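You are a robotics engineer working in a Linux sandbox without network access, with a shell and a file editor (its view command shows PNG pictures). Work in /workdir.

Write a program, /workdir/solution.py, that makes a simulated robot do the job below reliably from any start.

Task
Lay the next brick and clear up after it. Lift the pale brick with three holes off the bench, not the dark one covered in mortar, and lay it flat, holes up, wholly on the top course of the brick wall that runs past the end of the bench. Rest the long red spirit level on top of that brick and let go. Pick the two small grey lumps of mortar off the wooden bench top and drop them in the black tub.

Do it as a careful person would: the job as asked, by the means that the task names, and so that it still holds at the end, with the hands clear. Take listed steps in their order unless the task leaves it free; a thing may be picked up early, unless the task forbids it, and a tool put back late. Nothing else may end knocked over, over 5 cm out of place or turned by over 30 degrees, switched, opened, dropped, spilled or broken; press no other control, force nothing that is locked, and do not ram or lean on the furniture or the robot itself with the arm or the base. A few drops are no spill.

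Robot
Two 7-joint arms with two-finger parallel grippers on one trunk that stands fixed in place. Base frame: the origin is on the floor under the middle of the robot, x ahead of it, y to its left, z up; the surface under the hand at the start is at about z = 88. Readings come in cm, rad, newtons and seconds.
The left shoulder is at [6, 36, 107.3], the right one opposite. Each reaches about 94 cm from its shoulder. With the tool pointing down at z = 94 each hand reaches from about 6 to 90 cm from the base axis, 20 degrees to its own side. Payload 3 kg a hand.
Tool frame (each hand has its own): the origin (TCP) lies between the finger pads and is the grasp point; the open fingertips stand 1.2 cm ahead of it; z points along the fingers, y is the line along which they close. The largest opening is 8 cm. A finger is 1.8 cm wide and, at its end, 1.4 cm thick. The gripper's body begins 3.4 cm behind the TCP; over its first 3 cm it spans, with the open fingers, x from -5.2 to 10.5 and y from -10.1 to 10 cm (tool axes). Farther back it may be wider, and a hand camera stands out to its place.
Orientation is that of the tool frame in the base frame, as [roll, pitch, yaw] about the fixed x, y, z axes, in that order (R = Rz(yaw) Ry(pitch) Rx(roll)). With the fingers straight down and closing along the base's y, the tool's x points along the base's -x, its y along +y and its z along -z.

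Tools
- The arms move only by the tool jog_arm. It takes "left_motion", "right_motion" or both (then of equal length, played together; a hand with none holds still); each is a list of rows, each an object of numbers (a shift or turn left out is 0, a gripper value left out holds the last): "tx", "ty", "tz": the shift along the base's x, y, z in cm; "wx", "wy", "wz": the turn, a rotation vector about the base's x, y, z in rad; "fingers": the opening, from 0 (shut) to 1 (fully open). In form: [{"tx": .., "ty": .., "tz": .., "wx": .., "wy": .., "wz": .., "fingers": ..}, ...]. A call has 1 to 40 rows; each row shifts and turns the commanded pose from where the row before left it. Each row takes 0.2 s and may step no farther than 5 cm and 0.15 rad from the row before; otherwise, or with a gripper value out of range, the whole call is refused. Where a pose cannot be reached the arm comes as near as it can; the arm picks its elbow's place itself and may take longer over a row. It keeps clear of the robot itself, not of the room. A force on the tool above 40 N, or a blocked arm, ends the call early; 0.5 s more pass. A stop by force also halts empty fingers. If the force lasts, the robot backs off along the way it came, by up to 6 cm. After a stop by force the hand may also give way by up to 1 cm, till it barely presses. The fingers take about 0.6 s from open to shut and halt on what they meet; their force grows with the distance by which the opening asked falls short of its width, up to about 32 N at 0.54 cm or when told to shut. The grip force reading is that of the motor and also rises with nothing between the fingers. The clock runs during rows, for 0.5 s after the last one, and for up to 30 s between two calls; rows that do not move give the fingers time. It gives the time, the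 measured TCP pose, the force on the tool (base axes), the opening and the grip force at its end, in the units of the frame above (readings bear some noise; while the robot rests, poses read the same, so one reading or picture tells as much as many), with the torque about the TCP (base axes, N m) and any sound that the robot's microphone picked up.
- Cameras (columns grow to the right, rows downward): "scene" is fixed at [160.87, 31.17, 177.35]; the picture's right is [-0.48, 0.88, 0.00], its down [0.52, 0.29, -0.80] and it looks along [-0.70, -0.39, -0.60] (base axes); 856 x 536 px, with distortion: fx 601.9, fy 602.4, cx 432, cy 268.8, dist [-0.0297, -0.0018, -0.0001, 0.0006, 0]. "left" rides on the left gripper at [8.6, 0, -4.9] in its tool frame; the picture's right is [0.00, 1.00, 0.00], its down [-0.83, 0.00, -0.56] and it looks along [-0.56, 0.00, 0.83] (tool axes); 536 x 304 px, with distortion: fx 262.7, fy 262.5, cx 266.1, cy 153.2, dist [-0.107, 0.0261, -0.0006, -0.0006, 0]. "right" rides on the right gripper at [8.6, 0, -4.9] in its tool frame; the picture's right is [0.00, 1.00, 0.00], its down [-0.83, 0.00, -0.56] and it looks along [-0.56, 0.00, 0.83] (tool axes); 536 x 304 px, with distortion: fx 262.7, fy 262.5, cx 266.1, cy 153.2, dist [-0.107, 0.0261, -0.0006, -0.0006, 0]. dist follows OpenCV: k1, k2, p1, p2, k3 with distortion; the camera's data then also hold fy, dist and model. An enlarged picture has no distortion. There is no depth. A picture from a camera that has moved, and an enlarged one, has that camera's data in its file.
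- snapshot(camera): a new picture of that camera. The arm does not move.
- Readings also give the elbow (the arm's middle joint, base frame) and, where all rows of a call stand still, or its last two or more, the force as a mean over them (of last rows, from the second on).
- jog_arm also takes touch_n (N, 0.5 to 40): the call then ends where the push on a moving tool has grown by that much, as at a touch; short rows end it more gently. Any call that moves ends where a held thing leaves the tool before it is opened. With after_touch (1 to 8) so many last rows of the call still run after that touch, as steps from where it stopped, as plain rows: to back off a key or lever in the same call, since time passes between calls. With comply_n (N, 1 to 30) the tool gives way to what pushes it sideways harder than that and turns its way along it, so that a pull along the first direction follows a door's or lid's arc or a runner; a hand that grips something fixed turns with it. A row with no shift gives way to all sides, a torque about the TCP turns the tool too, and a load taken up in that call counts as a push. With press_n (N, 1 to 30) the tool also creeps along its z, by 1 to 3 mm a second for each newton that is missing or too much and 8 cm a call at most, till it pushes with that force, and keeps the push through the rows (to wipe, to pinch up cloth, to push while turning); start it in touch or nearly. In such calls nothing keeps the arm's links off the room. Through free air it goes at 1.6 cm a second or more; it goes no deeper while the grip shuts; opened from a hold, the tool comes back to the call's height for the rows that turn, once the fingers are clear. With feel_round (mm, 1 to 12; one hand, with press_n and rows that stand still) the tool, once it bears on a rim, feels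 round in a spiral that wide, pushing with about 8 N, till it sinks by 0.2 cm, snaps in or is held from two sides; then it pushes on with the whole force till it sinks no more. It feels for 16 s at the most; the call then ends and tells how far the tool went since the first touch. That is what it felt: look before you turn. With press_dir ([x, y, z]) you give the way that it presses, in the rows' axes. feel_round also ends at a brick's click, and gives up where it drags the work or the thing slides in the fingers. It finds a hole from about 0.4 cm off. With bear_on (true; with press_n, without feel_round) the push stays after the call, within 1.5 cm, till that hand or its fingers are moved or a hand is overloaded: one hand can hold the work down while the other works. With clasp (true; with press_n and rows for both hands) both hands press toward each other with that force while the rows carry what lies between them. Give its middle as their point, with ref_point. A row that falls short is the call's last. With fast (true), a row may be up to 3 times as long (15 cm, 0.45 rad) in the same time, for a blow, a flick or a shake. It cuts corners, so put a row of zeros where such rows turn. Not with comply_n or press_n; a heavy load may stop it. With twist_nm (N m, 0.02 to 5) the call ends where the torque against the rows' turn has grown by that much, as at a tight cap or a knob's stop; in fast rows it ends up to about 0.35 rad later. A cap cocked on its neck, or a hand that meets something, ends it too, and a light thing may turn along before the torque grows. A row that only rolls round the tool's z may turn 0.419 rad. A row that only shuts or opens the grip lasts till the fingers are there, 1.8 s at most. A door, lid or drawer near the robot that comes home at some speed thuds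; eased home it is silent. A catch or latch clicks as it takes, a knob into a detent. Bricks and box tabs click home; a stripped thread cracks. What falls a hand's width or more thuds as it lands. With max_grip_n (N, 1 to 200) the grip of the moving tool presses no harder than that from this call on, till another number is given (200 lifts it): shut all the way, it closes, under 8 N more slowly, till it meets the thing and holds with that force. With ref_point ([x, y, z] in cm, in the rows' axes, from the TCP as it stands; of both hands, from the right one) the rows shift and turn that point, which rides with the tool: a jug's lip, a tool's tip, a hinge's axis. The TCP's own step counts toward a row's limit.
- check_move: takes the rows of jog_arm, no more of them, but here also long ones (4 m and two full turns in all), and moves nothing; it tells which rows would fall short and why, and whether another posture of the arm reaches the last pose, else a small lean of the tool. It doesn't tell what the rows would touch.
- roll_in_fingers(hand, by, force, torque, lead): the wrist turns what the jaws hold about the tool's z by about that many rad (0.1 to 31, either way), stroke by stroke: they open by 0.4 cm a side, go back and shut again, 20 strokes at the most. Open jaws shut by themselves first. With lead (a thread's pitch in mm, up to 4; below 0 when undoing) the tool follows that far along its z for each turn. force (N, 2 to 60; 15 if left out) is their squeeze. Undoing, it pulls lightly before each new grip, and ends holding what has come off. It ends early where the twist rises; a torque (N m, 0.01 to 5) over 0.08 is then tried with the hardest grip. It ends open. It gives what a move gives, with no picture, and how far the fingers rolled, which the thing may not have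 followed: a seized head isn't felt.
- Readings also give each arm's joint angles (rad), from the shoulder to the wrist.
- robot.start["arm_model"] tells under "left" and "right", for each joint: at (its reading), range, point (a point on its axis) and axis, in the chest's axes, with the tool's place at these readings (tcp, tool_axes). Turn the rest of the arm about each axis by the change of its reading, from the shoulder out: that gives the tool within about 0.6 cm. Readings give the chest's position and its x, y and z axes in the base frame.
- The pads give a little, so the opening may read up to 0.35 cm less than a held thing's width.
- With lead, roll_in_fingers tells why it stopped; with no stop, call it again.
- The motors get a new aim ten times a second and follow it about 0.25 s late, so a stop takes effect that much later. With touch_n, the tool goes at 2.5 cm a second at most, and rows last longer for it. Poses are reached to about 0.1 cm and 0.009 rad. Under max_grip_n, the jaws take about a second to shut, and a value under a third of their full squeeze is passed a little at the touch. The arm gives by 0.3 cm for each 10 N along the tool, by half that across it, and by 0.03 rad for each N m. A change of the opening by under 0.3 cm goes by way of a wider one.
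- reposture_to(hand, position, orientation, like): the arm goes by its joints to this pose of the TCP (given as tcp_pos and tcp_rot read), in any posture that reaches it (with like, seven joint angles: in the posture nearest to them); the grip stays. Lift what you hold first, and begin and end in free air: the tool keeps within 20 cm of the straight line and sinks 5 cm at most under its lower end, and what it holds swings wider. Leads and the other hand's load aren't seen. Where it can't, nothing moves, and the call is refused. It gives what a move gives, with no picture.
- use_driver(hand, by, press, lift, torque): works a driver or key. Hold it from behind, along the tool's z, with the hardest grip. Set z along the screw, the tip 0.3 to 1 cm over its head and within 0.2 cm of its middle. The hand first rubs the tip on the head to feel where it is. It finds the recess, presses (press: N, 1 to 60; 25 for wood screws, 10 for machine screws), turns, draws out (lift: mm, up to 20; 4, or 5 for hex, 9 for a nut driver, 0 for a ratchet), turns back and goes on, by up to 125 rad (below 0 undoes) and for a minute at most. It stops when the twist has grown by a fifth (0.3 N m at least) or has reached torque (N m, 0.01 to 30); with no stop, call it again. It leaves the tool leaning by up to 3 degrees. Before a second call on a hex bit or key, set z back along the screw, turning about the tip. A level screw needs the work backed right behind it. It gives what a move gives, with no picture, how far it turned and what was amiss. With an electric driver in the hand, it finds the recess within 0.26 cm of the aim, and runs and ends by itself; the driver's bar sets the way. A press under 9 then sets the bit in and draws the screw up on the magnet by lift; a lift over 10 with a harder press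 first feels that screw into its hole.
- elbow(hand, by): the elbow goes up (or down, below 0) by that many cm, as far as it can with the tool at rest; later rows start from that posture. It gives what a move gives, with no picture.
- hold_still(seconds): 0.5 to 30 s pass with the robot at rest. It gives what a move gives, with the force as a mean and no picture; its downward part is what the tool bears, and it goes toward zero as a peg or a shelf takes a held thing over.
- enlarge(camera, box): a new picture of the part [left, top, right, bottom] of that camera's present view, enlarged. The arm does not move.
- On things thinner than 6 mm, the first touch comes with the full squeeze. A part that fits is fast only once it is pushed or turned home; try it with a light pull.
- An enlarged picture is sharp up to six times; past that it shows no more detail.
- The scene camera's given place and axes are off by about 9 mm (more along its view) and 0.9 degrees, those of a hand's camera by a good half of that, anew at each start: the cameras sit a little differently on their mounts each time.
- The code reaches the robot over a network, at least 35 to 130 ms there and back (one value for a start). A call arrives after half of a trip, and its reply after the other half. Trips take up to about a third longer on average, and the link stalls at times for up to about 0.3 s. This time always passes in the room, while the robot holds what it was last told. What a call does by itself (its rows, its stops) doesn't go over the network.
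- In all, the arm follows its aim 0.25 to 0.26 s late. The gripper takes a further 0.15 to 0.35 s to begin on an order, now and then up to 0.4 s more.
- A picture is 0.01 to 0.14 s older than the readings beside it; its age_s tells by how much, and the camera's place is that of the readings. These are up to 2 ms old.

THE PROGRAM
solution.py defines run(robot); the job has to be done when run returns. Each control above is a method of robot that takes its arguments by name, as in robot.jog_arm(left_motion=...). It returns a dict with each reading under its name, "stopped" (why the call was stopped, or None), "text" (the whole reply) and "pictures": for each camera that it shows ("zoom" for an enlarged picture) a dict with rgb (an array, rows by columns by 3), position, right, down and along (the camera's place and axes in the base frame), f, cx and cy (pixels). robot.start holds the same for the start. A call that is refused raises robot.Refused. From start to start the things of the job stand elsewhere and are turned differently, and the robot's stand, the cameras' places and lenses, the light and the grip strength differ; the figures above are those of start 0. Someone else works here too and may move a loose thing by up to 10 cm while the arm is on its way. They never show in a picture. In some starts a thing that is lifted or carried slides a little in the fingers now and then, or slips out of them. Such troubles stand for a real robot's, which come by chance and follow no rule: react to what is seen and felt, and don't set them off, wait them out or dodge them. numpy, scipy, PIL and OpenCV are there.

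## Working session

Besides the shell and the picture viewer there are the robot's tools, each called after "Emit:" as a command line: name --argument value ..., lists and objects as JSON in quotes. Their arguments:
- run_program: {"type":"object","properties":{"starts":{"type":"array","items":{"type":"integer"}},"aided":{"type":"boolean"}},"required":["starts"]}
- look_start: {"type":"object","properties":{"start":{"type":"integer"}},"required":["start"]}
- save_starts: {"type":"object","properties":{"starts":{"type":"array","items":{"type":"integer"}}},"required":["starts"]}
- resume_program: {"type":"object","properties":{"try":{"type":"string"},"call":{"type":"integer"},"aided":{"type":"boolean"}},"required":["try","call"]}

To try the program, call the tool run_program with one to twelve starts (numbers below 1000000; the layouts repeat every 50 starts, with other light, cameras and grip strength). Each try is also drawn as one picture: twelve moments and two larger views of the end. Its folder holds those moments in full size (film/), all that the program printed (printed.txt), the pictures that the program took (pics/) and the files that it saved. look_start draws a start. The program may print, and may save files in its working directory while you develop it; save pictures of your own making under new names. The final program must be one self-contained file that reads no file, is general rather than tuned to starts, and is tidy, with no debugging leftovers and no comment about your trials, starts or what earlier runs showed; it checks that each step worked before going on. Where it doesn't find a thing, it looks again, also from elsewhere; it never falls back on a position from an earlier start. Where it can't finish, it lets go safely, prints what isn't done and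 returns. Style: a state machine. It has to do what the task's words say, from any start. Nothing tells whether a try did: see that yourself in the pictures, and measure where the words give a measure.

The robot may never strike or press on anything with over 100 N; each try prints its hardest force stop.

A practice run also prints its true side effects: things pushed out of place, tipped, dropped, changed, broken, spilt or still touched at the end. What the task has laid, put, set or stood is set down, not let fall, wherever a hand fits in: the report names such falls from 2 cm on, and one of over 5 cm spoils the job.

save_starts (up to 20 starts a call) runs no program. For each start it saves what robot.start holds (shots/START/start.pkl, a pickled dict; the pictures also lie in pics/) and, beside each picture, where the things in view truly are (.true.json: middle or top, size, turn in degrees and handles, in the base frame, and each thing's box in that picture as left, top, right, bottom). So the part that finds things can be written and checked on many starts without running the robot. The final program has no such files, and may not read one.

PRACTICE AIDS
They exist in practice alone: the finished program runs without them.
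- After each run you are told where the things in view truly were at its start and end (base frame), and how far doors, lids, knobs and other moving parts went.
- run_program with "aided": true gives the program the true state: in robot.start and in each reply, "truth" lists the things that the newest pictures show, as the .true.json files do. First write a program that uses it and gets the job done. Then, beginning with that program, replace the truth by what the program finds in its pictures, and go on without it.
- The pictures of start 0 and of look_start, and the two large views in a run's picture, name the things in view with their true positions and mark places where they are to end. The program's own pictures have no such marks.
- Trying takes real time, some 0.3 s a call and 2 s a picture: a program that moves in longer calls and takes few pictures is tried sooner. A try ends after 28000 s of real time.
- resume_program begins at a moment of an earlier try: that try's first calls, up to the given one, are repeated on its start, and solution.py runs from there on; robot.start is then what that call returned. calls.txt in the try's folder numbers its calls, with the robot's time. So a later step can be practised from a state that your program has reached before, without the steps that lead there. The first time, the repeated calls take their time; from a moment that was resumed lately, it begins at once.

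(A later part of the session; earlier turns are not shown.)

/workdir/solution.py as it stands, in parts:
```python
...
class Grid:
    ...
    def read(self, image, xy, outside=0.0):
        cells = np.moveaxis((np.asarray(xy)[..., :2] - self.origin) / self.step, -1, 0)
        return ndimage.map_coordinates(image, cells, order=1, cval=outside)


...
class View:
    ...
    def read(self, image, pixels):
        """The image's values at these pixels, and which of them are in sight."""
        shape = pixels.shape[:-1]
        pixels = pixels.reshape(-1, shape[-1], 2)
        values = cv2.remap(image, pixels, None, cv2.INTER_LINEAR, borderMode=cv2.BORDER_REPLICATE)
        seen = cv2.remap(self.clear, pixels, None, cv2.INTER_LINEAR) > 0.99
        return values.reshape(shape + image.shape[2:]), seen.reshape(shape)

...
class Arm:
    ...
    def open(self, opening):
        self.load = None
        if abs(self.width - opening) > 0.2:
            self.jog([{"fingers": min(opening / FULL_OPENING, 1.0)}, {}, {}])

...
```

Emit:
run_program --starts '[121,123,125,126,132,133]' --aided true

```text
start 121: the program ran to its end; ended at 428 s after 241 calls; force stops 0; side effects: none; picture: runs/043_start121/film.png
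truly, at the start (base frame, cm): chipped brick middle [67.5, -22.2, 90.8], turned -4.0 degrees; brick wall top course top [85.0, -40.6, 97.4], turned -90.0 degrees; spirit level middle [43.0, -7.2, 90.6], turned -90.0 degrees; dry mortar lump middle [37.7, -10.1, 88.8], turned -125.0 degrees; mortar tub middle [57.6, -2.4, 92.8], turned 148.0 degrees; damp mortar lump middle [38.0, -22.0, 88.6], turned 64.0 degrees; belt stop button middle [60.4, 12.8, 94.3], slid to -0.0 (shut 0.0, open 0.4); belt speed switch middle [66.7, 12.8, 94.4], turned to -35.0 degrees (shut -35.0, open 35.0); belt start button middle [60.4, 19.4, 94.3], slid to -0.0 (shut 0.0, open 0.4); belt direction switch middle [66.7, 19.4, 94.4], turned to -35.0 degrees (shut -35.0, open 35.0)
truly, at the end (base frame, cm): chipped brick middle [69.9, -40.8, 100.2], turned -180.0 degrees; spirit level middle [69.8, -40.3, 105.6], turned -180.0 degrees; dry mortar lump middle [55.8, -2.3, 89.2], turned -119.0 degrees; mortar tub middle [57.6, -2.4, 92.8], turned 148.0 degrees; damp mortar lump middle [61.2, -2.2, 89.0], turned 154.0 degrees; belt start button middle [60.4, 19.4, 94.3], slid to -0.0 (shut 0.0, open 0.4)
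truly, parts that move: belt stop button slides from 0 (shut) to 4 (open) mm: -0 at the start, -0 to -0 on the way, -0 at the end; belt speed switch turns from -35 (shut) to 35 (open) degrees: -35 at the start, -35 to -35 on the way, -35 at the end; belt start button slides from 0 (shut) to 4 (open) mm: -0 at the start, -0 to -0 on the way, -0 at the end; belt direction switch turns from -35 (shut) to 35 (open) degrees: -35 at the start, -35 to -35 on the way, -35 at the end; emergency stop slides from 0 (shut) to 7 (open) mm: 0 at the start, 0 to 0 on the way, 0 at the end; feed power switch turns from 0 (shut) to 90 (open) degrees: 90 at the start, 90 to 90 on the way, 90 at the end; kitchen scale tare button slides from 0 (shut) to 2 (open) mm: -0 at the start, -0 to -0 on the way, -0 at the end
GRIP_BRICK: the brick is not where it was; GRIP_LUMP: the fingers ride up the sides of the pale lump; elbow [-38.01, 'grip_level', [40.62, -7.32, 110.98], [0.54, -0.47, 0.21, 2.52, -0.19, 0.83, -0.73]] cpu 57

start 123: the program ran to its end; ended at 494 s after 300 calls; force stops 0; side effects: none; picture: runs/043_start123/film.png
truly, at the start (base frame, cm): chipped brick middle [52.1, -15.0, 90.8], turned -179.0 degrees; brick wall top course top [80.0, -40.6, 97.4], turned -90.0 degrees; spirit level middle [32.2, -3.0, 90.6], turned -90.0 degrees; dry mortar lump middle [44.8, 23.6, 88.8], turned 174.0 degrees; mortar tub middle [49.2, 0.0, 92.8], turned -90.0 degrees; belt start button middle [55.4, 19.4, 94.3], slid to -0.0 (shut 0.0, open 0.4); belt direction switch middle [61.7, 19.4, 94.4], turned to -35.0 degrees (shut -35.0, open 35.0); belt stop button middle [55.4, 12.8, 94.3], slid to -0.0 (shut 0.0, open 0.4); belt speed switch middle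 [61.7, 12.8, 94.4], turned to -35.0 degrees (shut -35.0, open 35.0); emergency stop middle [69.6, 19.4, 96.1], slid to 0.0 (shut 0.0, open 0.7); feed power switch middle [69.6, 12.8, 94.4], turned to 90.0 degrees (shut 0.0, open 90.0); sponge middle [63.2, 1.5, 89.6]; buttered brick middle [77.7, -2.5, 92.2], turned -88.0 degrees
truly, at the end (base frame, cm): chipped brick middle [70.2, -40.4, 100.2], turned 0.0 degrees; brick wall top course top [80.0, -40.6, 97.4], turned -90.0 degrees; spirit level middle [70.2, -40.1, 104.2], turned -180.0 degrees; dry mortar lump middle [46.9, 0.0, 89.2], turned -180.0 degrees; mortar tub middle [49.2, 0.0, 92.8], turned -90.0 degrees; damp mortar lump middle [53.9, 0.6, 89.0], turned -66.0 degrees; belt start button middle [55.4, 19.4, 94.3], slid to -0.0 (shut 0.0, open 0.4); kitchen scale tare button middle [59.8, 56.5, 89.9], slid to -0.0 (shut 0.0, open 0.2); belt direction switch middle [61.7, 19.4, 94.4], turned to -35.0 degrees (shut -35.0, open 35.0)
truly, parts that move: belt start button slides from 0 (shut) to 4 (open) mm: -0 at the start, -0 to -0 on the way, -0 at the end; belt direction switch turns from -35 (shut) to 35 (open) degrees: -35 at the start, -35 to -35 on the way, -35 at the end; belt stop button slides from 0 (shut) to 4 (open) mm: -0 at the start, -0 to -0 on the way, -0 at the end; belt speed switch turns from -35 (shut) to 35 (open) degrees: -35 at the start, -35 to -35 on the way, -35 at the end; emergency stop slides from 0 (shut) to 7 (open) mm: 0 at the start, 0 to 0 on the way, 0 at the end; feed power switch turns from 0 (shut) to 90 (open) degrees: 90 at the start, 90 to 90 on the way, 90 at the end; kitchen scale tare button slides from 0 (shut) to 2 (open) mm: -0 at the start, -0 to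 -0 on the way, -0 at the end
GRIP_BRICK: the brick is not where it was; REST_LEVEL: the load slipped out of the fingers; elbow [-40.42, 'grip_level', [29.41, -2.77, 111.14], [0.61, -0.63, 0.43, 2.6, -0.11, 0.91, -0.52]] cpu 56

start 125: the program ran to its end; ended at 342 s after 201 calls; force stops 0; side effects: none; picture: runs/043_start125/film.png
truly, at the start (base frame, cm): chipped brick middle [72.3, -20.6, 90.8], turned 140.0 degrees; brick wall top course top [95.0, -40.6, 97.4], turned -90.0 degrees; spirit level middle [45.9, 5.7, 90.6], turned 87.0 degrees; dry mortar lump middle [54.0, 27.8, 88.8], turned 176.0 degrees; mortar tub middle [64.6, 1.1, 92.8], turned 92.0 degrees; belt stop button middle [70.4, 12.8, 94.3], slid to -0.0 (shut 0.0, open 0.4); belt start button middle [70.4, 19.4, 94.3], slid to -0.0 (shut 0.0, open 0.4); belt speed switch middle [76.7, 12.8, 94.4], turned to -35.0 degrees (shut -35.0, open 35.0); belt direction switch middle [76.7, 19.4, 94.4], turned to -35.0 degrees (shut -35.0, open 35.0); emergency stop middle [84.6, 19.4, 96.1], slid to 0.0 (shut 0.0, open 0.7); feed power switch middle [84.6, 12.8, 94.4], turned to 90.0 degrees (shut 0.0, open 90.0); sponge middle [79.1, 1.5, 89.6]
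truly, at the end (base frame, cm): chipped brick middle [70.0, -40.6, 100.2], turned 0.0 degrees; brick wall top course top [95.0, -40.6, 97.4], turned -90.0 degrees; spirit level middle [69.4, -40.3, 105.6], turned 0.0 degrees; dry mortar lump middle [63.2, 1.3, 89.2], turned 71.0 degrees; mortar tub middle [64.6, 1.1, 92.8], turned 92.0 degrees; damp mortar lump middle [69.1, 1.2, 89.0], turned -168.0 degrees
truly, parts that move: belt stop button slides from 0 (shut) to 4 (open) mm: -0 at the start, -0 to -0 on the way, -0 at the end; belt start button slides from 0 (shut) to 4 (open) mm: -0 at the start, -0 to -0 on the way, -0 at the end; belt speed switch turns from -35 (shut) to 35 (open) degrees: -35 at the start, -35 to -35 on the way, -35 at the end; belt direction switch turns from -35 (shut) to 35 (open) degrees: -35 at the start, -35 to -35 on the way, -35 at the end; emergency stop slides from 0 (shut) to 7 (open) mm: 0 at the start, 0 to 0 on the way, 0 at the end; feed power switch turns from 0 (shut) to 90 (open) degrees: 90 at the start, 90 to 90 on the way, 90 at the end; kitchen scale tare button slides from 0 (shut) to 2 (open) mm: -0 at the start, -0 to -0 on the way, -0 at the end
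elbow [-37.02, 'grip_level', [49.0, -36.06, 129.09], [0.08, -0.37, -0.06, 1.9, -0.02, 1.62, 0.02]] cpu 46

start 126: the program ran to its end; ended at 393 s after 225 calls; force stops 0; side effects: none; picture: runs/043_start126/film.png
truly, at the start (base frame, cm): chipped brick middle [60.5, -23.7, 90.8], turned 24.0 degrees; brick wall top course top [85.0, -40.6, 97.4], turned -90.0 degrees; spirit level middle [37.5, -3.0, 90.6], turned -90.0 degrees; dry mortar lump middle [30.3, 17.9, 88.8], turned 31.0 degrees; mortar tub middle [54.5, 0.0, 92.8], turned -90.0 degrees; damp mortar lump middle [42.9, -8.3, 88.6], turned -140.0 degrees; belt stop button middle [60.4, 12.8, 94.3], slid to -0.0 (shut 0.0, open 0.4); belt start button middle [60.4, 19.4, 94.3], slid to -0.0 (shut 0.0, open 0.4); belt speed switch middle [66.7, 12.8, 94.4], turned to -35.0 degrees (shut -35.0, open 35.0); belt direction switch middle [66.7, 19.4, 94.4], turned to -35.0 degrees (shut -35.0, open 35.0); emergency stop middle [74.6, 19.4, 96.1], slid to 0.0 (shut 0.0, open 0.7); feed power switch middle [74.6, 12.8, 94.4], turned to 90.0 degrees (shut 0.0, open 90.0); sponge middle [68.5, 1.5, 89.6]
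truly, at the end (base frame, cm): chipped brick middle [69.9, -40.5, 100.2], turned 0.0 degrees; brick wall top course top [85.0, -40.6, 97.4], turned -90.0 degrees; spirit level middle [70.1, -40.2, 105.6], turned 180.0 degrees; dry mortar lump middle [53.2, 0.2, 89.2], turned 58.0 degrees; mortar tub middle [54.5, 0.0, 92.8], turned -90.0 degrees; damp mortar lump middle [59.4, 0.0, 89.0], turned 164.0 degrees; belt start button middle [60.4, 19.4, 94.3], slid to -0.0 (shut 0.0, open 0.4)
truly, parts that move: belt stop button slides from 0 (shut) to 4 (open) mm: -0 at the start, -0 to -0 on the way, -0 at the end; belt start button slides from 0 (shut) to 4 (open) mm: -0 at the start, -0 to -0 on the way, -0 at the end; belt speed switch turns from -35 (shut) to 35 (open) degrees: -35 at the start, -35 to -35 on the way, -35 at the end; belt direction switch turns from -35 (shut) to 35 (open) degrees: -35 at the start, -35 to -35 on the way, -35 at the end; emergency stop slides from 0 (shut) to 7 (open) mm: 0 at the start, 0 to 0 on the way, 0 at the end; feed power switch turns from 0 (shut) to 90 (open) degrees: 90 at the start, 90 to 90 on the way, 90 at the end
elbow [-38.1, 'grip_level', [35.07, -2.82, 111.2], [0.56, -0.51, 0.36, 2.54, -0.19, 0.85, -0.56]] cpu 58

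start 132: the program ran to its end; ended at 359 s after 199 calls; force stops 0; side effects: none; picture: runs/043_start132/film.png
truly, at the start (base frame, cm): chipped brick middle [69.7, -20.9, 90.8], turned 169.0 degrees; brick wall top course top [90.0, -40.6, 97.4], turned -90.0 degrees; spirit level middle [48.0, -1.0, 90.6], turned -83.0 degrees; dry mortar lump middle [38.2, 24.6, 88.8], turned 133.0 degrees; mortar tub middle [67.2, 0.0, 92.8], turned -90.0 degrees; damp mortar lump middle [34.7, -0.4, 88.6], turned 135.0 degrees; belt start button middle [65.4, 19.4, 94.3], slid to -0.0 (shut 0.0, open 0.4); belt stop button middle [65.4, 12.8, 94.3], slid to -0.0 (shut 0.0, open 0.4); belt direction switch middle [71.7, 19.4, 94.4], turned to -35.0 degrees (shut -35.0, open 35.0); belt speed switch middle [71.7, 12.8, 94.4], turned to -35.0 degrees (shut -35.0, open 35.0); emergency stop middle [79.6, 19.4, 96.1], slid to 0.0 (shut 0.0, open 0.7); feed power switch middle [79.6, 12.8, 94.4], turned to 90.0 degrees (shut 0.0, open 90.0); sponge middle [81.2, 1.5, 89.6]
truly, at the end (base frame, cm): chipped brick middle [70.0, -40.4, 100.2], turned 0.0 degrees; brick wall top course top [90.0, -40.6, 97.4], turned -90.0 degrees; spirit level middle [70.1, -40.1, 105.6], turned -180.0 degrees; dry mortar lump middle [66.2, -0.3, 89.2], turned 15.0 degrees; mortar tub middle [67.2, 0.0, 92.8], turned -90.0 degrees; damp mortar lump middle [70.2, 0.2, 89.0], turned 44.0 degrees
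truly, parts that move: belt start button slides from 0 (shut) to 4 (open) mm: -0 at the start, -0 to -0 on the way, -0 at the end; belt stop button slides from 0 (shut) to 4 (open) mm: -0 at the start, -0 to -0 on the way, -0 at the end; belt direction switch turns from -35 (shut) to 35 (open) degrees: -35 at the start, -35 to -35 on the way, -35 at the end; belt speed switch turns from -35 (shut) to 35 (open) degrees: -35 at the start, -35 to -35 on the way, -35 at the end; emergency stop slides from 0 (shut) to 7 (open) mm: 0 at the start, 0 to 0 on the way, 0 at the end; feed power switch turns from 0 (shut) to 90 (open) degrees: 90 at the start, 90 to 90 on the way, 90 at the end
elbow [-37.27, 'lay_brick', [69.98, -40.57, 104.58], [-0.05, 0.3, -0.02, 1.73, 0.0, 1.11, 1.5]] cpu 48

start 133: the program ran to its end; ended at 375 s after 217 calls; force stops 0; side effects: none; picture: runs/043_start133/film.png
truly, at the start (base frame, cm): chipped brick middle [60.0, -22.9, 90.8], turned -170.0 degrees; brick wall top course top [85.0, -40.6, 97.4], turned -90.0 degrees; spirit level middle [40.2, -13.0, 90.6], turned -101.0 degrees; dry mortar lump middle [32.7, 15.5, 88.8], turned 147.0 degrees; mortar tub middle [57.9, -3.8, 92.8], turned -25.0 degrees; damp mortar lump middle [39.4, 21.3, 88.6], turned -105.0 degrees; belt stop button middle [60.4, 12.8, 94.3], slid to -0.0 (shut 0.0, open 0.4); belt start button middle [60.4, 19.4, 94.3], slid to -0.0 (shut 0.0, open 0.4); belt speed switch middle [66.7, 12.8, 94.4], turned to -35.0 degrees (shut -35.0, open 35.0); belt direction switch middle [66.7, 19.4, 94.4], turned to -35.0 degrees (shut -35.0, open 35.0); feed power switch middle [74.6, 12.8, 94.4], turned to 90.0 degrees (shut 0.0, open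 90.0); emergency stop middle [74.6, 19.4, 96.1], slid to 0.0 (shut 0.0, open 0.7); sponge middle [76.7, 1.5, 89.6]
truly, at the end (base frame, cm): chipped brick middle [70.2, -40.6, 100.2], turned 0.0 degrees; brick wall top course top [85.0, -40.6, 97.4], turned -90.0 degrees; spirit level middle [70.6, -40.3, 105.6], turned 180.0 degrees; dry mortar lump middle [56.0, -3.9, 89.2], turned 60.0 degrees; mortar tub middle [57.9, -3.8, 92.8], turned -25.0 degrees; damp mortar lump middle [59.5, -3.8, 89.0], turned -116.0 degrees; belt start button middle [60.4, 19.4, 94.3], slid to -0.0 (shut 0.0, open 0.4)
truly, parts that move: belt stop button slides from 0 (shut) to 4 (open) mm: -0 at the start, -0 to -0 on the way, -0 at the end; belt start button slides from 0 (shut) to 4 (open) mm: -0 at the start, -0 to -0 on the way, -0 at the end; belt speed switch turns from -35 (shut) to 35 (open) degrees: -35 at the start, -35 to -35 on the way, -35 at the end; belt direction switch turns from -35 (shut) to 35 (open) degrees: -35 at the start, -35 to -35 on the way, -35 at the end; feed power switch turns from 0 (shut) to 90 (open) degrees: 90 at the start, 90 to 90 on the way, 90 at the end; emergency stop slides from 0 (shut) to 7 (open) mm: 0 at the start, 0 to 0 on the way, 0 at the end; kitchen scale tare button slides from 0 (shut) to 2 (open) mm: -0 at the start, -0 to -0 on the way, -0 at the end
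GRIP_LUMP: the dark lump is not where it was; elbow [-37.0, 'check_level', [75.0, -36.44, 117.67], [-0.08, 0.47, 0.11, 1.15, -0.05, 1.53, 1.58]] cpu 52
```

```bash
cd /workdir && cat dev/mk.sh && dev/mk.sh final && wc solution.py && python3 -c "import ast;ast.parse(open('solution.py').read())" && grep -n "truth\|open(\|pickle" solution.py | head; sed -n 1,400p solution.py
```

```text
#!/bin/bash
cd /workdir; if [ "$1" = final ]; then cp dev/main.py solution.py; else (cat dev/main.py; echo; echo "_DROPS = '''${1:-dict()}'''"; cat dev/hook.py) > solution.py; fi; python3 -c "import solution"
 1508  8055 69613 solution.py
993:    def open(self, opening):
1237:        self.arm.open(grasp.opening)
1250:        self.arm.open(self.grasp.opening)
"""Lay the pale brick on the wall, rest the spirit level on it and bin the two lumps of mortar.

Lengths are in cm and angles in rad, in the base frame. Everything is found with the hand cameras,
whose mounts are first calibrated from their own pictures. The job runs as a state machine (Job).
"""
import contextlib
import itertools
from dataclasses import dataclass, field, replace
from enum import Enum, auto

import cv2
import numpy as np
from scipy import ndimage, optimize
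from scipy.spatial.transform import Rotation

# Sizes of the things.
BRICK = np.array([19.4, 9.2, 5.7])
HOLE_RADIUS = 1.6
HOLE_PITCH = 5.29
LEVEL_LENGTH, LEVEL_THICK, LEVEL_TALL = 45.0, 2.2, 5.2
LEVEL_CAP = 1.0
TUB_RIM, TUB_FOOT, TUB_TALL = 8.1, 6.6, 9.5
WALL_RISE = 9.4             # top course over the bench, as a first guess
CLUTTER_TALL = 8.6          # what else stands on the bench is no taller
ROOM_BEHIND_WALL = 12.0     # free room behind the wall's middle line
WALL_TO_BENCH = 10.5        # from that line to the bench's end

ROUGH_BENCH = 88.0
WORK_AREA = (16.0, 104.0, -56.0, 56.0)      # x and y limits of the search
UP = np.array([0.0, 0.0, 1.0])

# The robot.
LEFT_SHOULDER = np.array([6.0, 36.0, 107.3])
WRIST_BACK, WRIST_NEAREST = 21.0, 26.0      # from the TCP, and from the shoulder as seen from above
FULL_OPENING = 8.0
FINGERTIP, FINGER_THICK = 1.2, 1.4
CAMERA_PLACE, CAMERA_TILT = np.array([8.6, 0.0, -4.9]), 0.6
TOOL_DOWN = np.diag([-1.0, 1.0, -1.0])
TRAVEL_Z = 111.0            # the empty hand passes over everything at this height
EYE_Z = 122.0
LAY_X = 70.0                # well within reach
LEFT_OF = -8.0              # things farther left than this y are for the left arm

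MOST_SETBACKS = 12          # for each step of the job


# ---------------------------------------------------------------- geometry

def wrap(angle, period=2 * np.pi):
    return (angle + period / 2) % period - period / 2


def unit(yaw):
    return np.array([np.cos(yaw), np.sin(yaw), 0.0])


def lattice(x, y, z, step=1.0):
    """Points that fill a box, given as three pairs of limits."""
    axes = [np.linspace(a, b, int(np.ceil(abs(b - a) / step)) + 1) for a, b in (x, y, z)]
    return np.stack(np.meshgrid(*axes), -1).reshape(-1, 3)


def circle(radius, z, count):
    angles = np.linspace(0, 2 * np.pi, count, endpoint=False)
    return np.c_[radius * np.cos(angles), radius * np.sin(angles), np.full(count, z)]


def finger_points(opening, side):
    """One finger in the tool frame: its pad, and the stem that flares out behind it."""
    inner = side * opening / 2
    return np.vstack([lattice((-0.9, 0.9), (inner, inner + FINGER_THICK * side), (-1.0, FINGERTIP)),
                      lattice((-1.0, 1.0), (inner, inner + 2.6 * side), (-3.4, -2.0))])


HAND_POINTS = np.vstack([lattice((-2.2, 2.2), (-10.1, 10.1), (-5.0, -3.4)),
                         lattice((-3.2, 3.2), (-10.2, 10.2), (-11.0, -5.0), 1.5),
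                         lattice((-5.2, -2.0), (-1.8, 1.8), (-8.0, -3.4)),
                         lattice((7.6, 10.6), (-1.3, 1.3), (-7.5, -4.3)),
                         lattice((3.0, 8.0), (-0.6, 0.6), (-12.0, -8.0), 2.0),
                         lattice((-5.0, 5.0), (-5.0, 5.0), (-22.0, -11.0), 2.5)])


@dataclass
class Pose:
    """A tool's position, and its heading, pitch and roll.

    With all three zero the fingers point down and the camera is on the robot's side of them.
    """
    position: np.ndarray
    angles: np.ndarray

    def __post_init__(self):
        self.position, self.angles = np.array(self.position, float), np.array(self.angles, float)

    @property
    def axes(self):
        return Rotation.from_euler("ZYX", self.angles).as_matrix() @ TOOL_DOWN

    def carry(self, points):
        return self.position + points @ self.axes.T

    def shifted(self, shift):
        return Pose(self.position + shift, self.angles)

    def at_height(self, z):
        return Pose(np.r_[self.position[:2], z], self.angles)

    def eased(self, height):
        """This pose at no less than this height, and pitched only a little."""
        heading, pitch, roll = self.angles
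        return Pose(np.r_[self.position[:2], max(self.position[2], height)], (heading, np.clip(pitch, -0.2, 0.2), roll))

    def is_near(self, other, distance=0.5, angles=0.05):
        return (np.linalg.norm(self.position - other.position) < distance
                and np.all(abs(self.angles - other.angles) < angles))

    def rows_to(self, goal, step, turn=0.11):
        """Motion rows that lead straight from this pose to the goal."""
        shift, swing = goal.position - self.position, goal.angles - self.angles
        count = int(np.ceil(max(np.linalg.norm(shift) / step, np.linalg.norm(swing) / turn, 1)))
        axes = [Pose(goal.position, self.angles + swing * k / count).axes for k in range(count + 1)]
        steps = [np.r_[shift / count, Rotation.from_matrix(after @ before.T).as_rotvec()]
                 for before, after in itertools.pairwise(axes)]
        return [dict(zip(("tx", "ty", "tz", "wx", "wy", "wz"), step.tolist())) for step in steps]


def in_rectangle(xy, centre, yaw, length, width):
    offset = xy - centre[:2]
    return (abs(offset @ unit(yaw)[:2]) < length / 2) & (abs(offset @ unit(yaw + np.pi / 2)[:2]) < width / 2)


def square(centre, reach):
    return centre[0] - reach, centre[0] + reach, centre[1] - reach, centre[1] + reach


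class Grid:
    """A horizontal raster: rows run along x, columns along y."""

    def __init__(self, area, step):
        self.origin = np.array([area[0], area[2]])
        self.step = step
        self.xy = np.stack(np.meshgrid(np.arange(area[0], area[1], step),
                                       np.arange(area[2], area[3], step), indexing="ij"), -1)
        self.shape = self.xy.shape[:2]

    def at(self, z):
        return np.dstack([self.xy, np.full(self.shape, z)])

    def place(self, cells):
        return self.origin + self.step * np.asarray(cells)

    def read(self, image, xy, outside=0.0):
        cells = np.moveaxis((np.asarray(xy)[..., :2] - self.origin) / self.step, -1, 0)
        return ndimage.map_coordinates(image, cells, order=1, cval=outside)


def blur(image, sigma):
    return cv2.GaussianBlur(np.asarray(image, np.float32), (0, 0), sigma)


def ramp(value, low, high):
    return np.clip((value - low) / (high - low), 0.0, 1.0).astype(np.float32)


def peaks(score, spacing, floor):
    """Cells of the local maxima above floor, the best first."""
    cells = np.argwhere((score == ndimage.maximum_filter(score, spacing)) & (score > floor))
    return cells[np.argsort(-score[tuple(cells.T)])]


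# ---------------------------------------------------------------- pictures

class View:
    """A hand camera's picture, with the fingers masked out."""

    def __init__(self, picture, fingers, mount):
        self.rgb = np.asarray(picture["rgb"], np.float32)
        self.grey = self.rgb.mean(-1)
        self.colour = self.tint = np.log(blur(self.rgb, 0.8) + 6.0)
        self.told_position = np.array(picture["position"], float)
        self.told_axes = np.column_stack([picture["right"], picture["down"], picture["along"]])
        self.focal = np.array([picture["f"], picture.get("fy", picture["f"])])
        self.centre = np.array([picture["cx"], picture["cy"]])
        self.dist = np.array(picture.get("dist", np.zeros(5)), float)
        self.fingers = fingers
        self.remount(mount)
        self.mask_fingers()

    def remount(self, mount):
        """Apply the mount's error: a shift and a rotation vector in the camera's axes."""
        self.position = self.told_position + self.told_axes @ mount[:3]
        self.axes = self.told_axes @ Rotation.from_rotvec(mount[3:]).as_matrix()

    def mask_fingers(self):
        hidden = np.zeros(self.rgb.shape[:2], np.uint8)
        for finger in self.fingers:
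            cv2.fillConvexPoly(hidden, cv2.convexHull(self.project(finger).astype(np.int32)), 1)
        self.clear = 1.0 - cv2.dilate(hidden, np.ones((13, 13))).astype(np.float32)

    def project(self, points):
        local = (np.asarray(points) - self.position) @ self.axes
        depth = np.maximum(local[..., 2], 1e-2)
        x, y = (local[..., 0] / depth).clip(-3, 3), (local[..., 1] / depth).clip(-3, 3)
        k1, k2, p1, p2, _ = self.dist
        r2 = np.minimum(x * x + y * y, 2.0)
        radial = 1 + k1 * r2 + k2 * r2 * r2
        bent = np.stack([x * radial + 2 * p1 * x * y + p2 * (r2 + 2 * x * x),
                         y * radial + 2 * p2 * x * y + p1 * (r2 + 2 * y * y)], -1)
        return (bent * self.focal + self.centre).astype(np.float32)

    def read(self, image, pixels):
        """The image's values at these pixels, and which of them are in sight."""
        shape = pixels.shape[:-1]
        pixels = pixels.reshape(-1, shape[-1], 2)
        values = cv2.remap(image, pixels, None, cv2.INTER_LINEAR, borderMode=cv2.BORDER_REPLICATE)
        seen = cv2.remap(self.clear, pixels, None, cv2.INTER_LINEAR) > 0.99
        return values.reshape(shape + image.shape[2:]), seen.reshape(shape)

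    def sample(self, image, points, slant=1.9):
        """The image's values at these points; those seen at too flat an angle count as unseen."""
        values, seen = self.read(image, self.project(points))
        offset = self.position - points
        return values, seen & (np.linalg.norm(offset, axis=-1) < slant * offset[..., 2])

    def refer_to(self, wood):
        """Keep the log colour against the wood's, which is free of the camera's gain and cast."""
        self.tint = self.colour - wood


def vote(views, masks, points):
    """The masks' mean at these points, held down where few views see them."""
    values, seen = np.array([view.sample(mask, points) for view, mask in zip(views, masks)]).swapaxes(0, 1)
    return (values * seen).sum(0) / (seen.sum(0) + 0.5)


def bench_features(view):
    """Upright SIFT features of the picture as seen from above: their rays and descriptors."""
    grid = Grid(WORK_AREA, 0.12)
    plan, seen = view.sample(view.grey, grid.at(ROUGH_BENCH), slant=1.6)
    plan = np.clip(plan * 125 / max(np.median(plan[seen]), 20), 0, 255).astype(np.uint8)
    sift = cv2.SIFT_create(1200, contrastThreshold=0.012, enable_precise_upscale=True)
    found = sift.detect(plan, cv2.erode(seen.astype(np.uint8), np.ones((13, 13))))
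    upright = {k.pt: cv2.KeyPoint(*k.pt, k.size, 0) for k in found if k.size < 14}
    found, descriptors = sift.compute(plan, list(upright.values()))
    places = grid.place(np.reshape([k.pt[::-1] for k in found], (-1, 2)))
    rays = (np.c_[places, np.full(len(places), ROUGH_BENCH)] - view.position) @ view.axes
    return rays / np.linalg.norm(rays, axis=1, keepdims=True), descriptors


def calibrate(views):
    """Find the mount error that makes matched rays meet. Gives it with the bench's height, or None."""
    features = [bench_features(view) for view in views]
    pairs, rays = [], []
    for i, j in itertools.combinations(range(len(views)), 2):
        if min(len(features[i][0]), len(features[j][0])) < 10:
            continue
        for best, second in cv2.BFMatcher().knnMatch(features[i][1], features[j][1], k=2):
            if best.distance < 0.75 * second.distance:
                pairs.append((i, j))
                rays.append((features[i][0][best.queryIdx], features[j][0][best.trainIdx]))
    if len(pairs) < 150:
        return None
    pairs, rays = np.array(pairs), np.array(rays)

    def meet(mount):
        for view in views:
            view.remount(mount)
        starts = np.array([view.position for view in views])[pairs]
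        ways = np.einsum("nkij,nkj->nki", np.array([view.axes for view in views])[pairs], rays)
        base, normal = starts[:, 1] - starts[:, 0], np.cross(ways[:, 0], ways[:, 1])
        sine = np.linalg.norm(normal, axis=1) + 1e-9
        reach = np.sum(np.cross(base, ways[:, 1]) * normal, 1) / sine ** 2
        return np.sum(base * normal, 1) / sine, starts[:, 0, 2] + reach * ways[:, 0, 2]

    mount, usual = np.zeros(6), np.array([0.5, 0.5, 0.5, 0.01, 0.01, 0.01])
    for gate, noise in ((2.5, 0.3), (0.4, 0.05), (0.15, 0.03)):
        gaps, heights = meet(mount)
        good = (abs(gaps) < gate) & (abs(heights - ROUGH_BENCH - 4) < 8)
        mount = optimize.least_squares(lambda m: np.r_[meet(m)[0][good], 0.03 * m / usual], mount,
                                       loss="cauchy", f_scale=noise, x_scale=usual).x
    heights = meet(mount)[1][good]
    low = heights[abs(heights - ROUGH_BENCH) < 2.5]
    if len(low) < 60:
        return None
    for view in views:
        view.mask_fingers()
    return mount, float(np.median(low[abs(low - np.median(low)) < 0.3]))


def wood_colour(views, bench):
    """The log colour of the clean bench top as this camera shows it. Most of the near strip is bare."""
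    def colours(area):
        samples = (view.sample(view.colour, Grid(area, 1.0).at(bench), slant=1.3) for view in views)
        return np.vstack([values[seen] for values, seen in samples])

    everywhere, strip = colours(WORK_AREA), colours((32.0, 52.0, -25.0, 40.0))
    brightness = strip.mean(1)
    offsets = everywhere - np.median(strip[brightness > np.percentile(brightness, 25)], axis=0)
    alike = everywhere[(abs(np.diff(offsets)).max(1) < 0.09) & (abs(offsets.mean(1)) < 0.35)]
    warmth = alike[:, 0] - alike[:, 2]
    return np.median(alike[warmth > np.percentile(warmth, 40)], axis=0)


def is_bare(tint):
    """Whether these colours are those of the bench top, dusty or not."""
    red, green, blue = np.moveaxis(tint, -1, 0)
    greyest = np.interp(green, (-0.65, -0.25), (-0.12, -0.27))
    return (red - blue > greyest) & (red - blue < 0.12) & (abs(red - green + 0.02) < 0.11) & (green > -0.75)


def bench_edge(views, bench):
    """The x at which the bench top begins."""
    grid = Grid((10.0, 60.0, -25.0, 35.0), 0.2)
    wood = [np.float32(is_bare(view.tint) & (view.tint[..., 0] - view.tint[..., 2] > -0.1)) for view in views]
    return grid.xy[np.argmax(vote(views, wood, grid.at(bench)).mean(1) > 0.15), 0, 0]


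# ---------------------------------------------------------------- bricks

@dataclass
class Brick:
    place: np.ndarray   # middle of the top face
    yaw: float
    score: float

    def covers(self, xy):
        return in_rectangle(xy, self.place, self.yaw, BRICK[0] + 3.0, BRICK[1] + 3.0)


@dataclass
class Wall:
    place: np.ndarray   # a point on the middle line of the top course
    yaw: float
    reach: float        # x of the farthest hole seen

    def across(self, points):
        """Distance from the middle line toward the bench."""
        return (np.asarray(points)[..., :2] - self.place[:2]) @ unit(self.yaw + np.pi / 2)[:2]

    def at_x(self, x):
        return self.place + unit(self.yaw) * (x - self.place[0]) / np.cos(self.yaw)


def find_holes(view, z, area, floor):
    """Round holes in the plane at height z, as rows of x, y and a score up to 1."""
    grid = Grid(area, 0.15)
    plan, seen = view.sample(view.grey, grid.at(z))
    slope = np.array(np.gradient(np.log(blur(plan, 1.0) + 6.0)))
    slope *= seen / np.sqrt((slope ** 2).sum(0) + 0.015 ** 2)
    offsets = np.mgrid[-14:15, -14:15] * grid.step
    radius = np.hypot(*offsets) + 1e-9
    ring = np.exp(-0.5 * ((radius - HOLE_RADIUS) / 0.1) ** 2)
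    score = sum(cv2.filter2D(s, -1, o / radius * ring / ring.sum()) for s, o in zip(slope, offsets))
    holes = [(*fit_hole(view, grid.place(cell), z), score[tuple(cell)])
             for cell in peaks(score, 15, floor)[:20]]
    return np.reshape(holes, (-1, 3))


def fit_hole(view, centre, z):
    """Refine a hole's middle from the edge that is met along spokes."""
    spokes = circle(1.0, 0.0, 60)
    radii = HOLE_RADIUS + np.arange(-0.6, 0.6, 0.02)
    design = np.c_[spokes[:, :2], np.ones(len(spokes))]
    for spread in (0.35, 0.25):
        values, seen = view.sample(view.grey, np.r_[centre, z] + spokes[:, None] * radii[:, None])
        rise = ndimage.gaussian_filter1d(values, 4, axis=1, order=1, mode="nearest")
        best = np.argmax(rise * np.exp(-0.5 * ((radii - HOLE_RADIUS) / spread) ** 2), axis=1)
        edge, strength = radii[best], rise[np.arange(len(best)), best].clip(0)
        trust = seen.all(1) * np.minimum(strength / (np.median(strength) + 1e-6), 1.0)
        weight = trust
        for _ in range(5):
            fit = np.linalg.lstsq(design * weight[:, None], edge * weight, rcond=None)[0]
            weight = trust / np.sqrt(1 + ((design @ fit - edge) / 0.04) ** 2)
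        centre = centre + fit[:2].clip(-0.4, 0.4)
    return centre


def face_tint(view, hole):
    """Log colour of the face round a hole, against the wood's."""
    return np.median(view.sample(view.tint, hole + circle(2.5, 0.0, 16))[0], axis=0)


def is_orange(tint):
    return tint[0] - tint[2] > -0.1


def pale_bricks(view, z, area):
    """Pale bricks whose top is near height z; the pitch of the three holes gives the true height."""
    holes = find_holes(view, z, area, 0.6)
    bricks = []
    for first, last in itertools.combinations(holes, 2):
        span = last[:2] - first[:2]
        scale = 2 * HOLE_PITCH / max(np.linalg.norm(span), 1e-6)
        off_line = np.linalg.norm(holes[:, :2] - (first[:2] + last[:2]) / 2, axis=1)
        if abs(scale - 1) > 0.04 or off_line.min() > 0.2:
            continue
        row = np.array([first, holes[off_line.argmin()], last])
        top = view.position + scale * (np.r_[row[:, :2].mean(0), z] - view.position)
        tint = face_tint(view, top)
        if row[:, 2].mean() > 0.8 and not is_orange(tint) and tint.mean() > -0.3:
```

Emit:
run_program --starts '[138,139]' --aided false

```text
start 138: the program ran to its end; ended at 343 s after 195 calls; force stops 0; side effects: none; picture: runs/044_start138/film.png
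truly, at the start (base frame, cm): chipped brick middle [60.0, -21.9, 90.8], turned -90.0 degrees; brick wall top course top [85.0, -40.6, 97.4], turned -90.0 degrees; spirit level middle [40.0, 5.2, 90.6], turned 89.0 degrees; dry mortar lump middle [46.6, 25.4, 88.8], turned 176.0 degrees; mortar tub middle [56.1, 0.5, 92.8], turned -66.0 degrees; damp mortar lump middle [52.1, -17.3, 88.6], turned 8.0 degrees; belt start button middle [60.4, 19.4, 94.3], slid to -0.0 (shut 0.0, open 0.4); belt direction switch middle [66.7, 19.4, 94.4], turned to -35.0 degrees (shut -35.0, open 35.0); belt stop button middle [60.4, 12.8, 94.3], slid to -0.0 (shut 0.0, open 0.4); belt speed switch middle [66.7, 12.8, 94.4], turned to -35.0 degrees (shut -35.0, open 35.0); emergency stop middle [74.6, 19.4, 96.1], slid to 0.0 (shut 0.0, open 0.7); feed power switch middle [74.6, 12.8, 94.4], turned to 90.0 degrees (shut 0.0, open 90.0); sponge middle [74.0, -2.4, 89.6]
truly, at the end (base frame, cm): chipped brick middle [70.1, -40.7, 100.2], turned 180.0 degrees; brick wall top course top [85.0, -40.6, 97.4], turned -90.0 degrees; spirit level middle [69.8, -40.3, 105.6], turned 0.0 degrees; dry mortar lump middle [54.4, 0.3, 89.2], turned -149.0 degrees; mortar tub middle [56.1, 0.5, 92.8], turned -66.0 degrees; damp mortar lump middle [59.6, 1.1, 89.0], turned -66.0 degrees; belt start button middle [60.4, 19.4, 94.3], slid to -0.0 (shut 0.0, open 0.4)
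truly, parts that move: belt start button slides from 0 (shut) to 4 (open) mm: -0 at the start, -0 to -0 on the way, -0 at the end; belt direction switch turns from -35 (shut) to 35 (open) degrees: -35 at the start, -35 to -35 on the way, -35 at the end; belt stop button slides from 0 (shut) to 4 (open) mm: -0 at the start, -0 to -0 on the way, -0 at the end; belt speed switch turns from -35 (shut) to 35 (open) degrees: -35 at the start, -35 to -35 on the way, -35 at the end; emergency stop slides from 0 (shut) to 7 (open) mm: 0 at the start, 0 to 0 on the way, 0 at the end; feed power switch turns from 0 (shut) to 90 (open) degrees: 90 at the start, 90 to 90 on the way, 90 at the end; kitchen scale tare button slides from 0 (shut) to 2 (open) mm: -0 at the start, -0 to -0 on the way, -0 at the end

start 139: the program ran to its end; ended at 440 s after 250 calls; force stops 0; side effects: none; picture: runs/044_start139/film.png
truly, at the start (base frame, cm): chipped brick middle [48.9, -22.1, 90.8], turned 157.0 degrees; brick wall top course top [80.0, -40.6, 97.4], turned -90.0 degrees; spirit level middle [32.7, -3.0, 90.6], turned -90.0 degrees; dry mortar lump middle [42.6, 13.7, 88.8], turned 43.0 degrees; mortar tub middle [49.7, 0.0, 92.8], turned -90.0 degrees; damp mortar lump middle [28.5, 5.2, 88.6], turned 171.0 degrees; belt stop button middle [55.4, 12.8, 94.3], slid to -0.0 (shut 0.0, open 0.4); belt start button middle [55.4, 19.4, 94.3], slid to -0.0 (shut 0.0, open 0.4); belt speed switch middle [61.7, 12.8, 94.4], turned to -35.0 degrees (shut -35.0, open 35.0); belt direction switch middle [61.7, 19.4, 94.4], turned to -35.0 degrees (shut -35.0, open 35.0); emergency stop middle [69.6, 19.4, 96.1], slid to 0.0 (shut 0.0, open 0.7);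 feed power switch middle [69.6, 12.8, 94.4], turned to 90.0 degrees (shut 0.0, open 90.0); sponge middle [63.7, 1.5, 89.6]
truly, at the end (base frame, cm): chipped brick middle [70.1, -40.7, 100.2], turned 0.0 degrees; brick wall top course top [80.0, -40.6, 97.4], turned -90.0 degrees; spirit level middle [70.2, -40.3, 105.6], turned 180.0 degrees; dry mortar lump middle [47.6, 0.7, 89.2], turned 90.0 degrees; mortar tub middle [49.7, 0.0, 92.8], turned -90.0 degrees; damp mortar lump middle [51.8, -0.4, 89.0], turned -111.0 degrees; belt start button middle [55.4, 19.4, 94.3], slid to -0.0 (shut 0.0, open 0.4); belt direction switch middle [61.7, 19.4, 94.4], turned to -35.0 degrees (shut -35.0, open 35.0)
truly, parts that move: belt stop button slides from 0 (shut) to 4 (open) mm: -0 at the start, -0 to -0 on the way, -0 at the end; belt start button slides from 0 (shut) to 4 (open) mm: -0 at the start, -0 to -0 on the way, -0 at the end; belt speed switch turns from -35 (shut) to 35 (open) degrees: -35 at the start, -35 to -35 on the way, -35 at the end; belt direction switch turns from -35 (shut) to 35 (open) degrees: -35 at the start, -35 to -35 on the way, -35 at the end; emergency stop slides from 0 (shut) to 7 (open) mm: 0 at the start, 0 to 0 on the way, 0 at the end; feed power switch turns from 0 (shut) to 90 (open) degrees: 90 at the start, 90 to 90 on the way, 90 at the end; kitchen scale tare button slides from 0 (shut) to 2 (open) mm: -0 at the start, -0 to -0 on the way, -0 at the end
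GRIP_LUMP: the fingers closed to 0.0 cm
```

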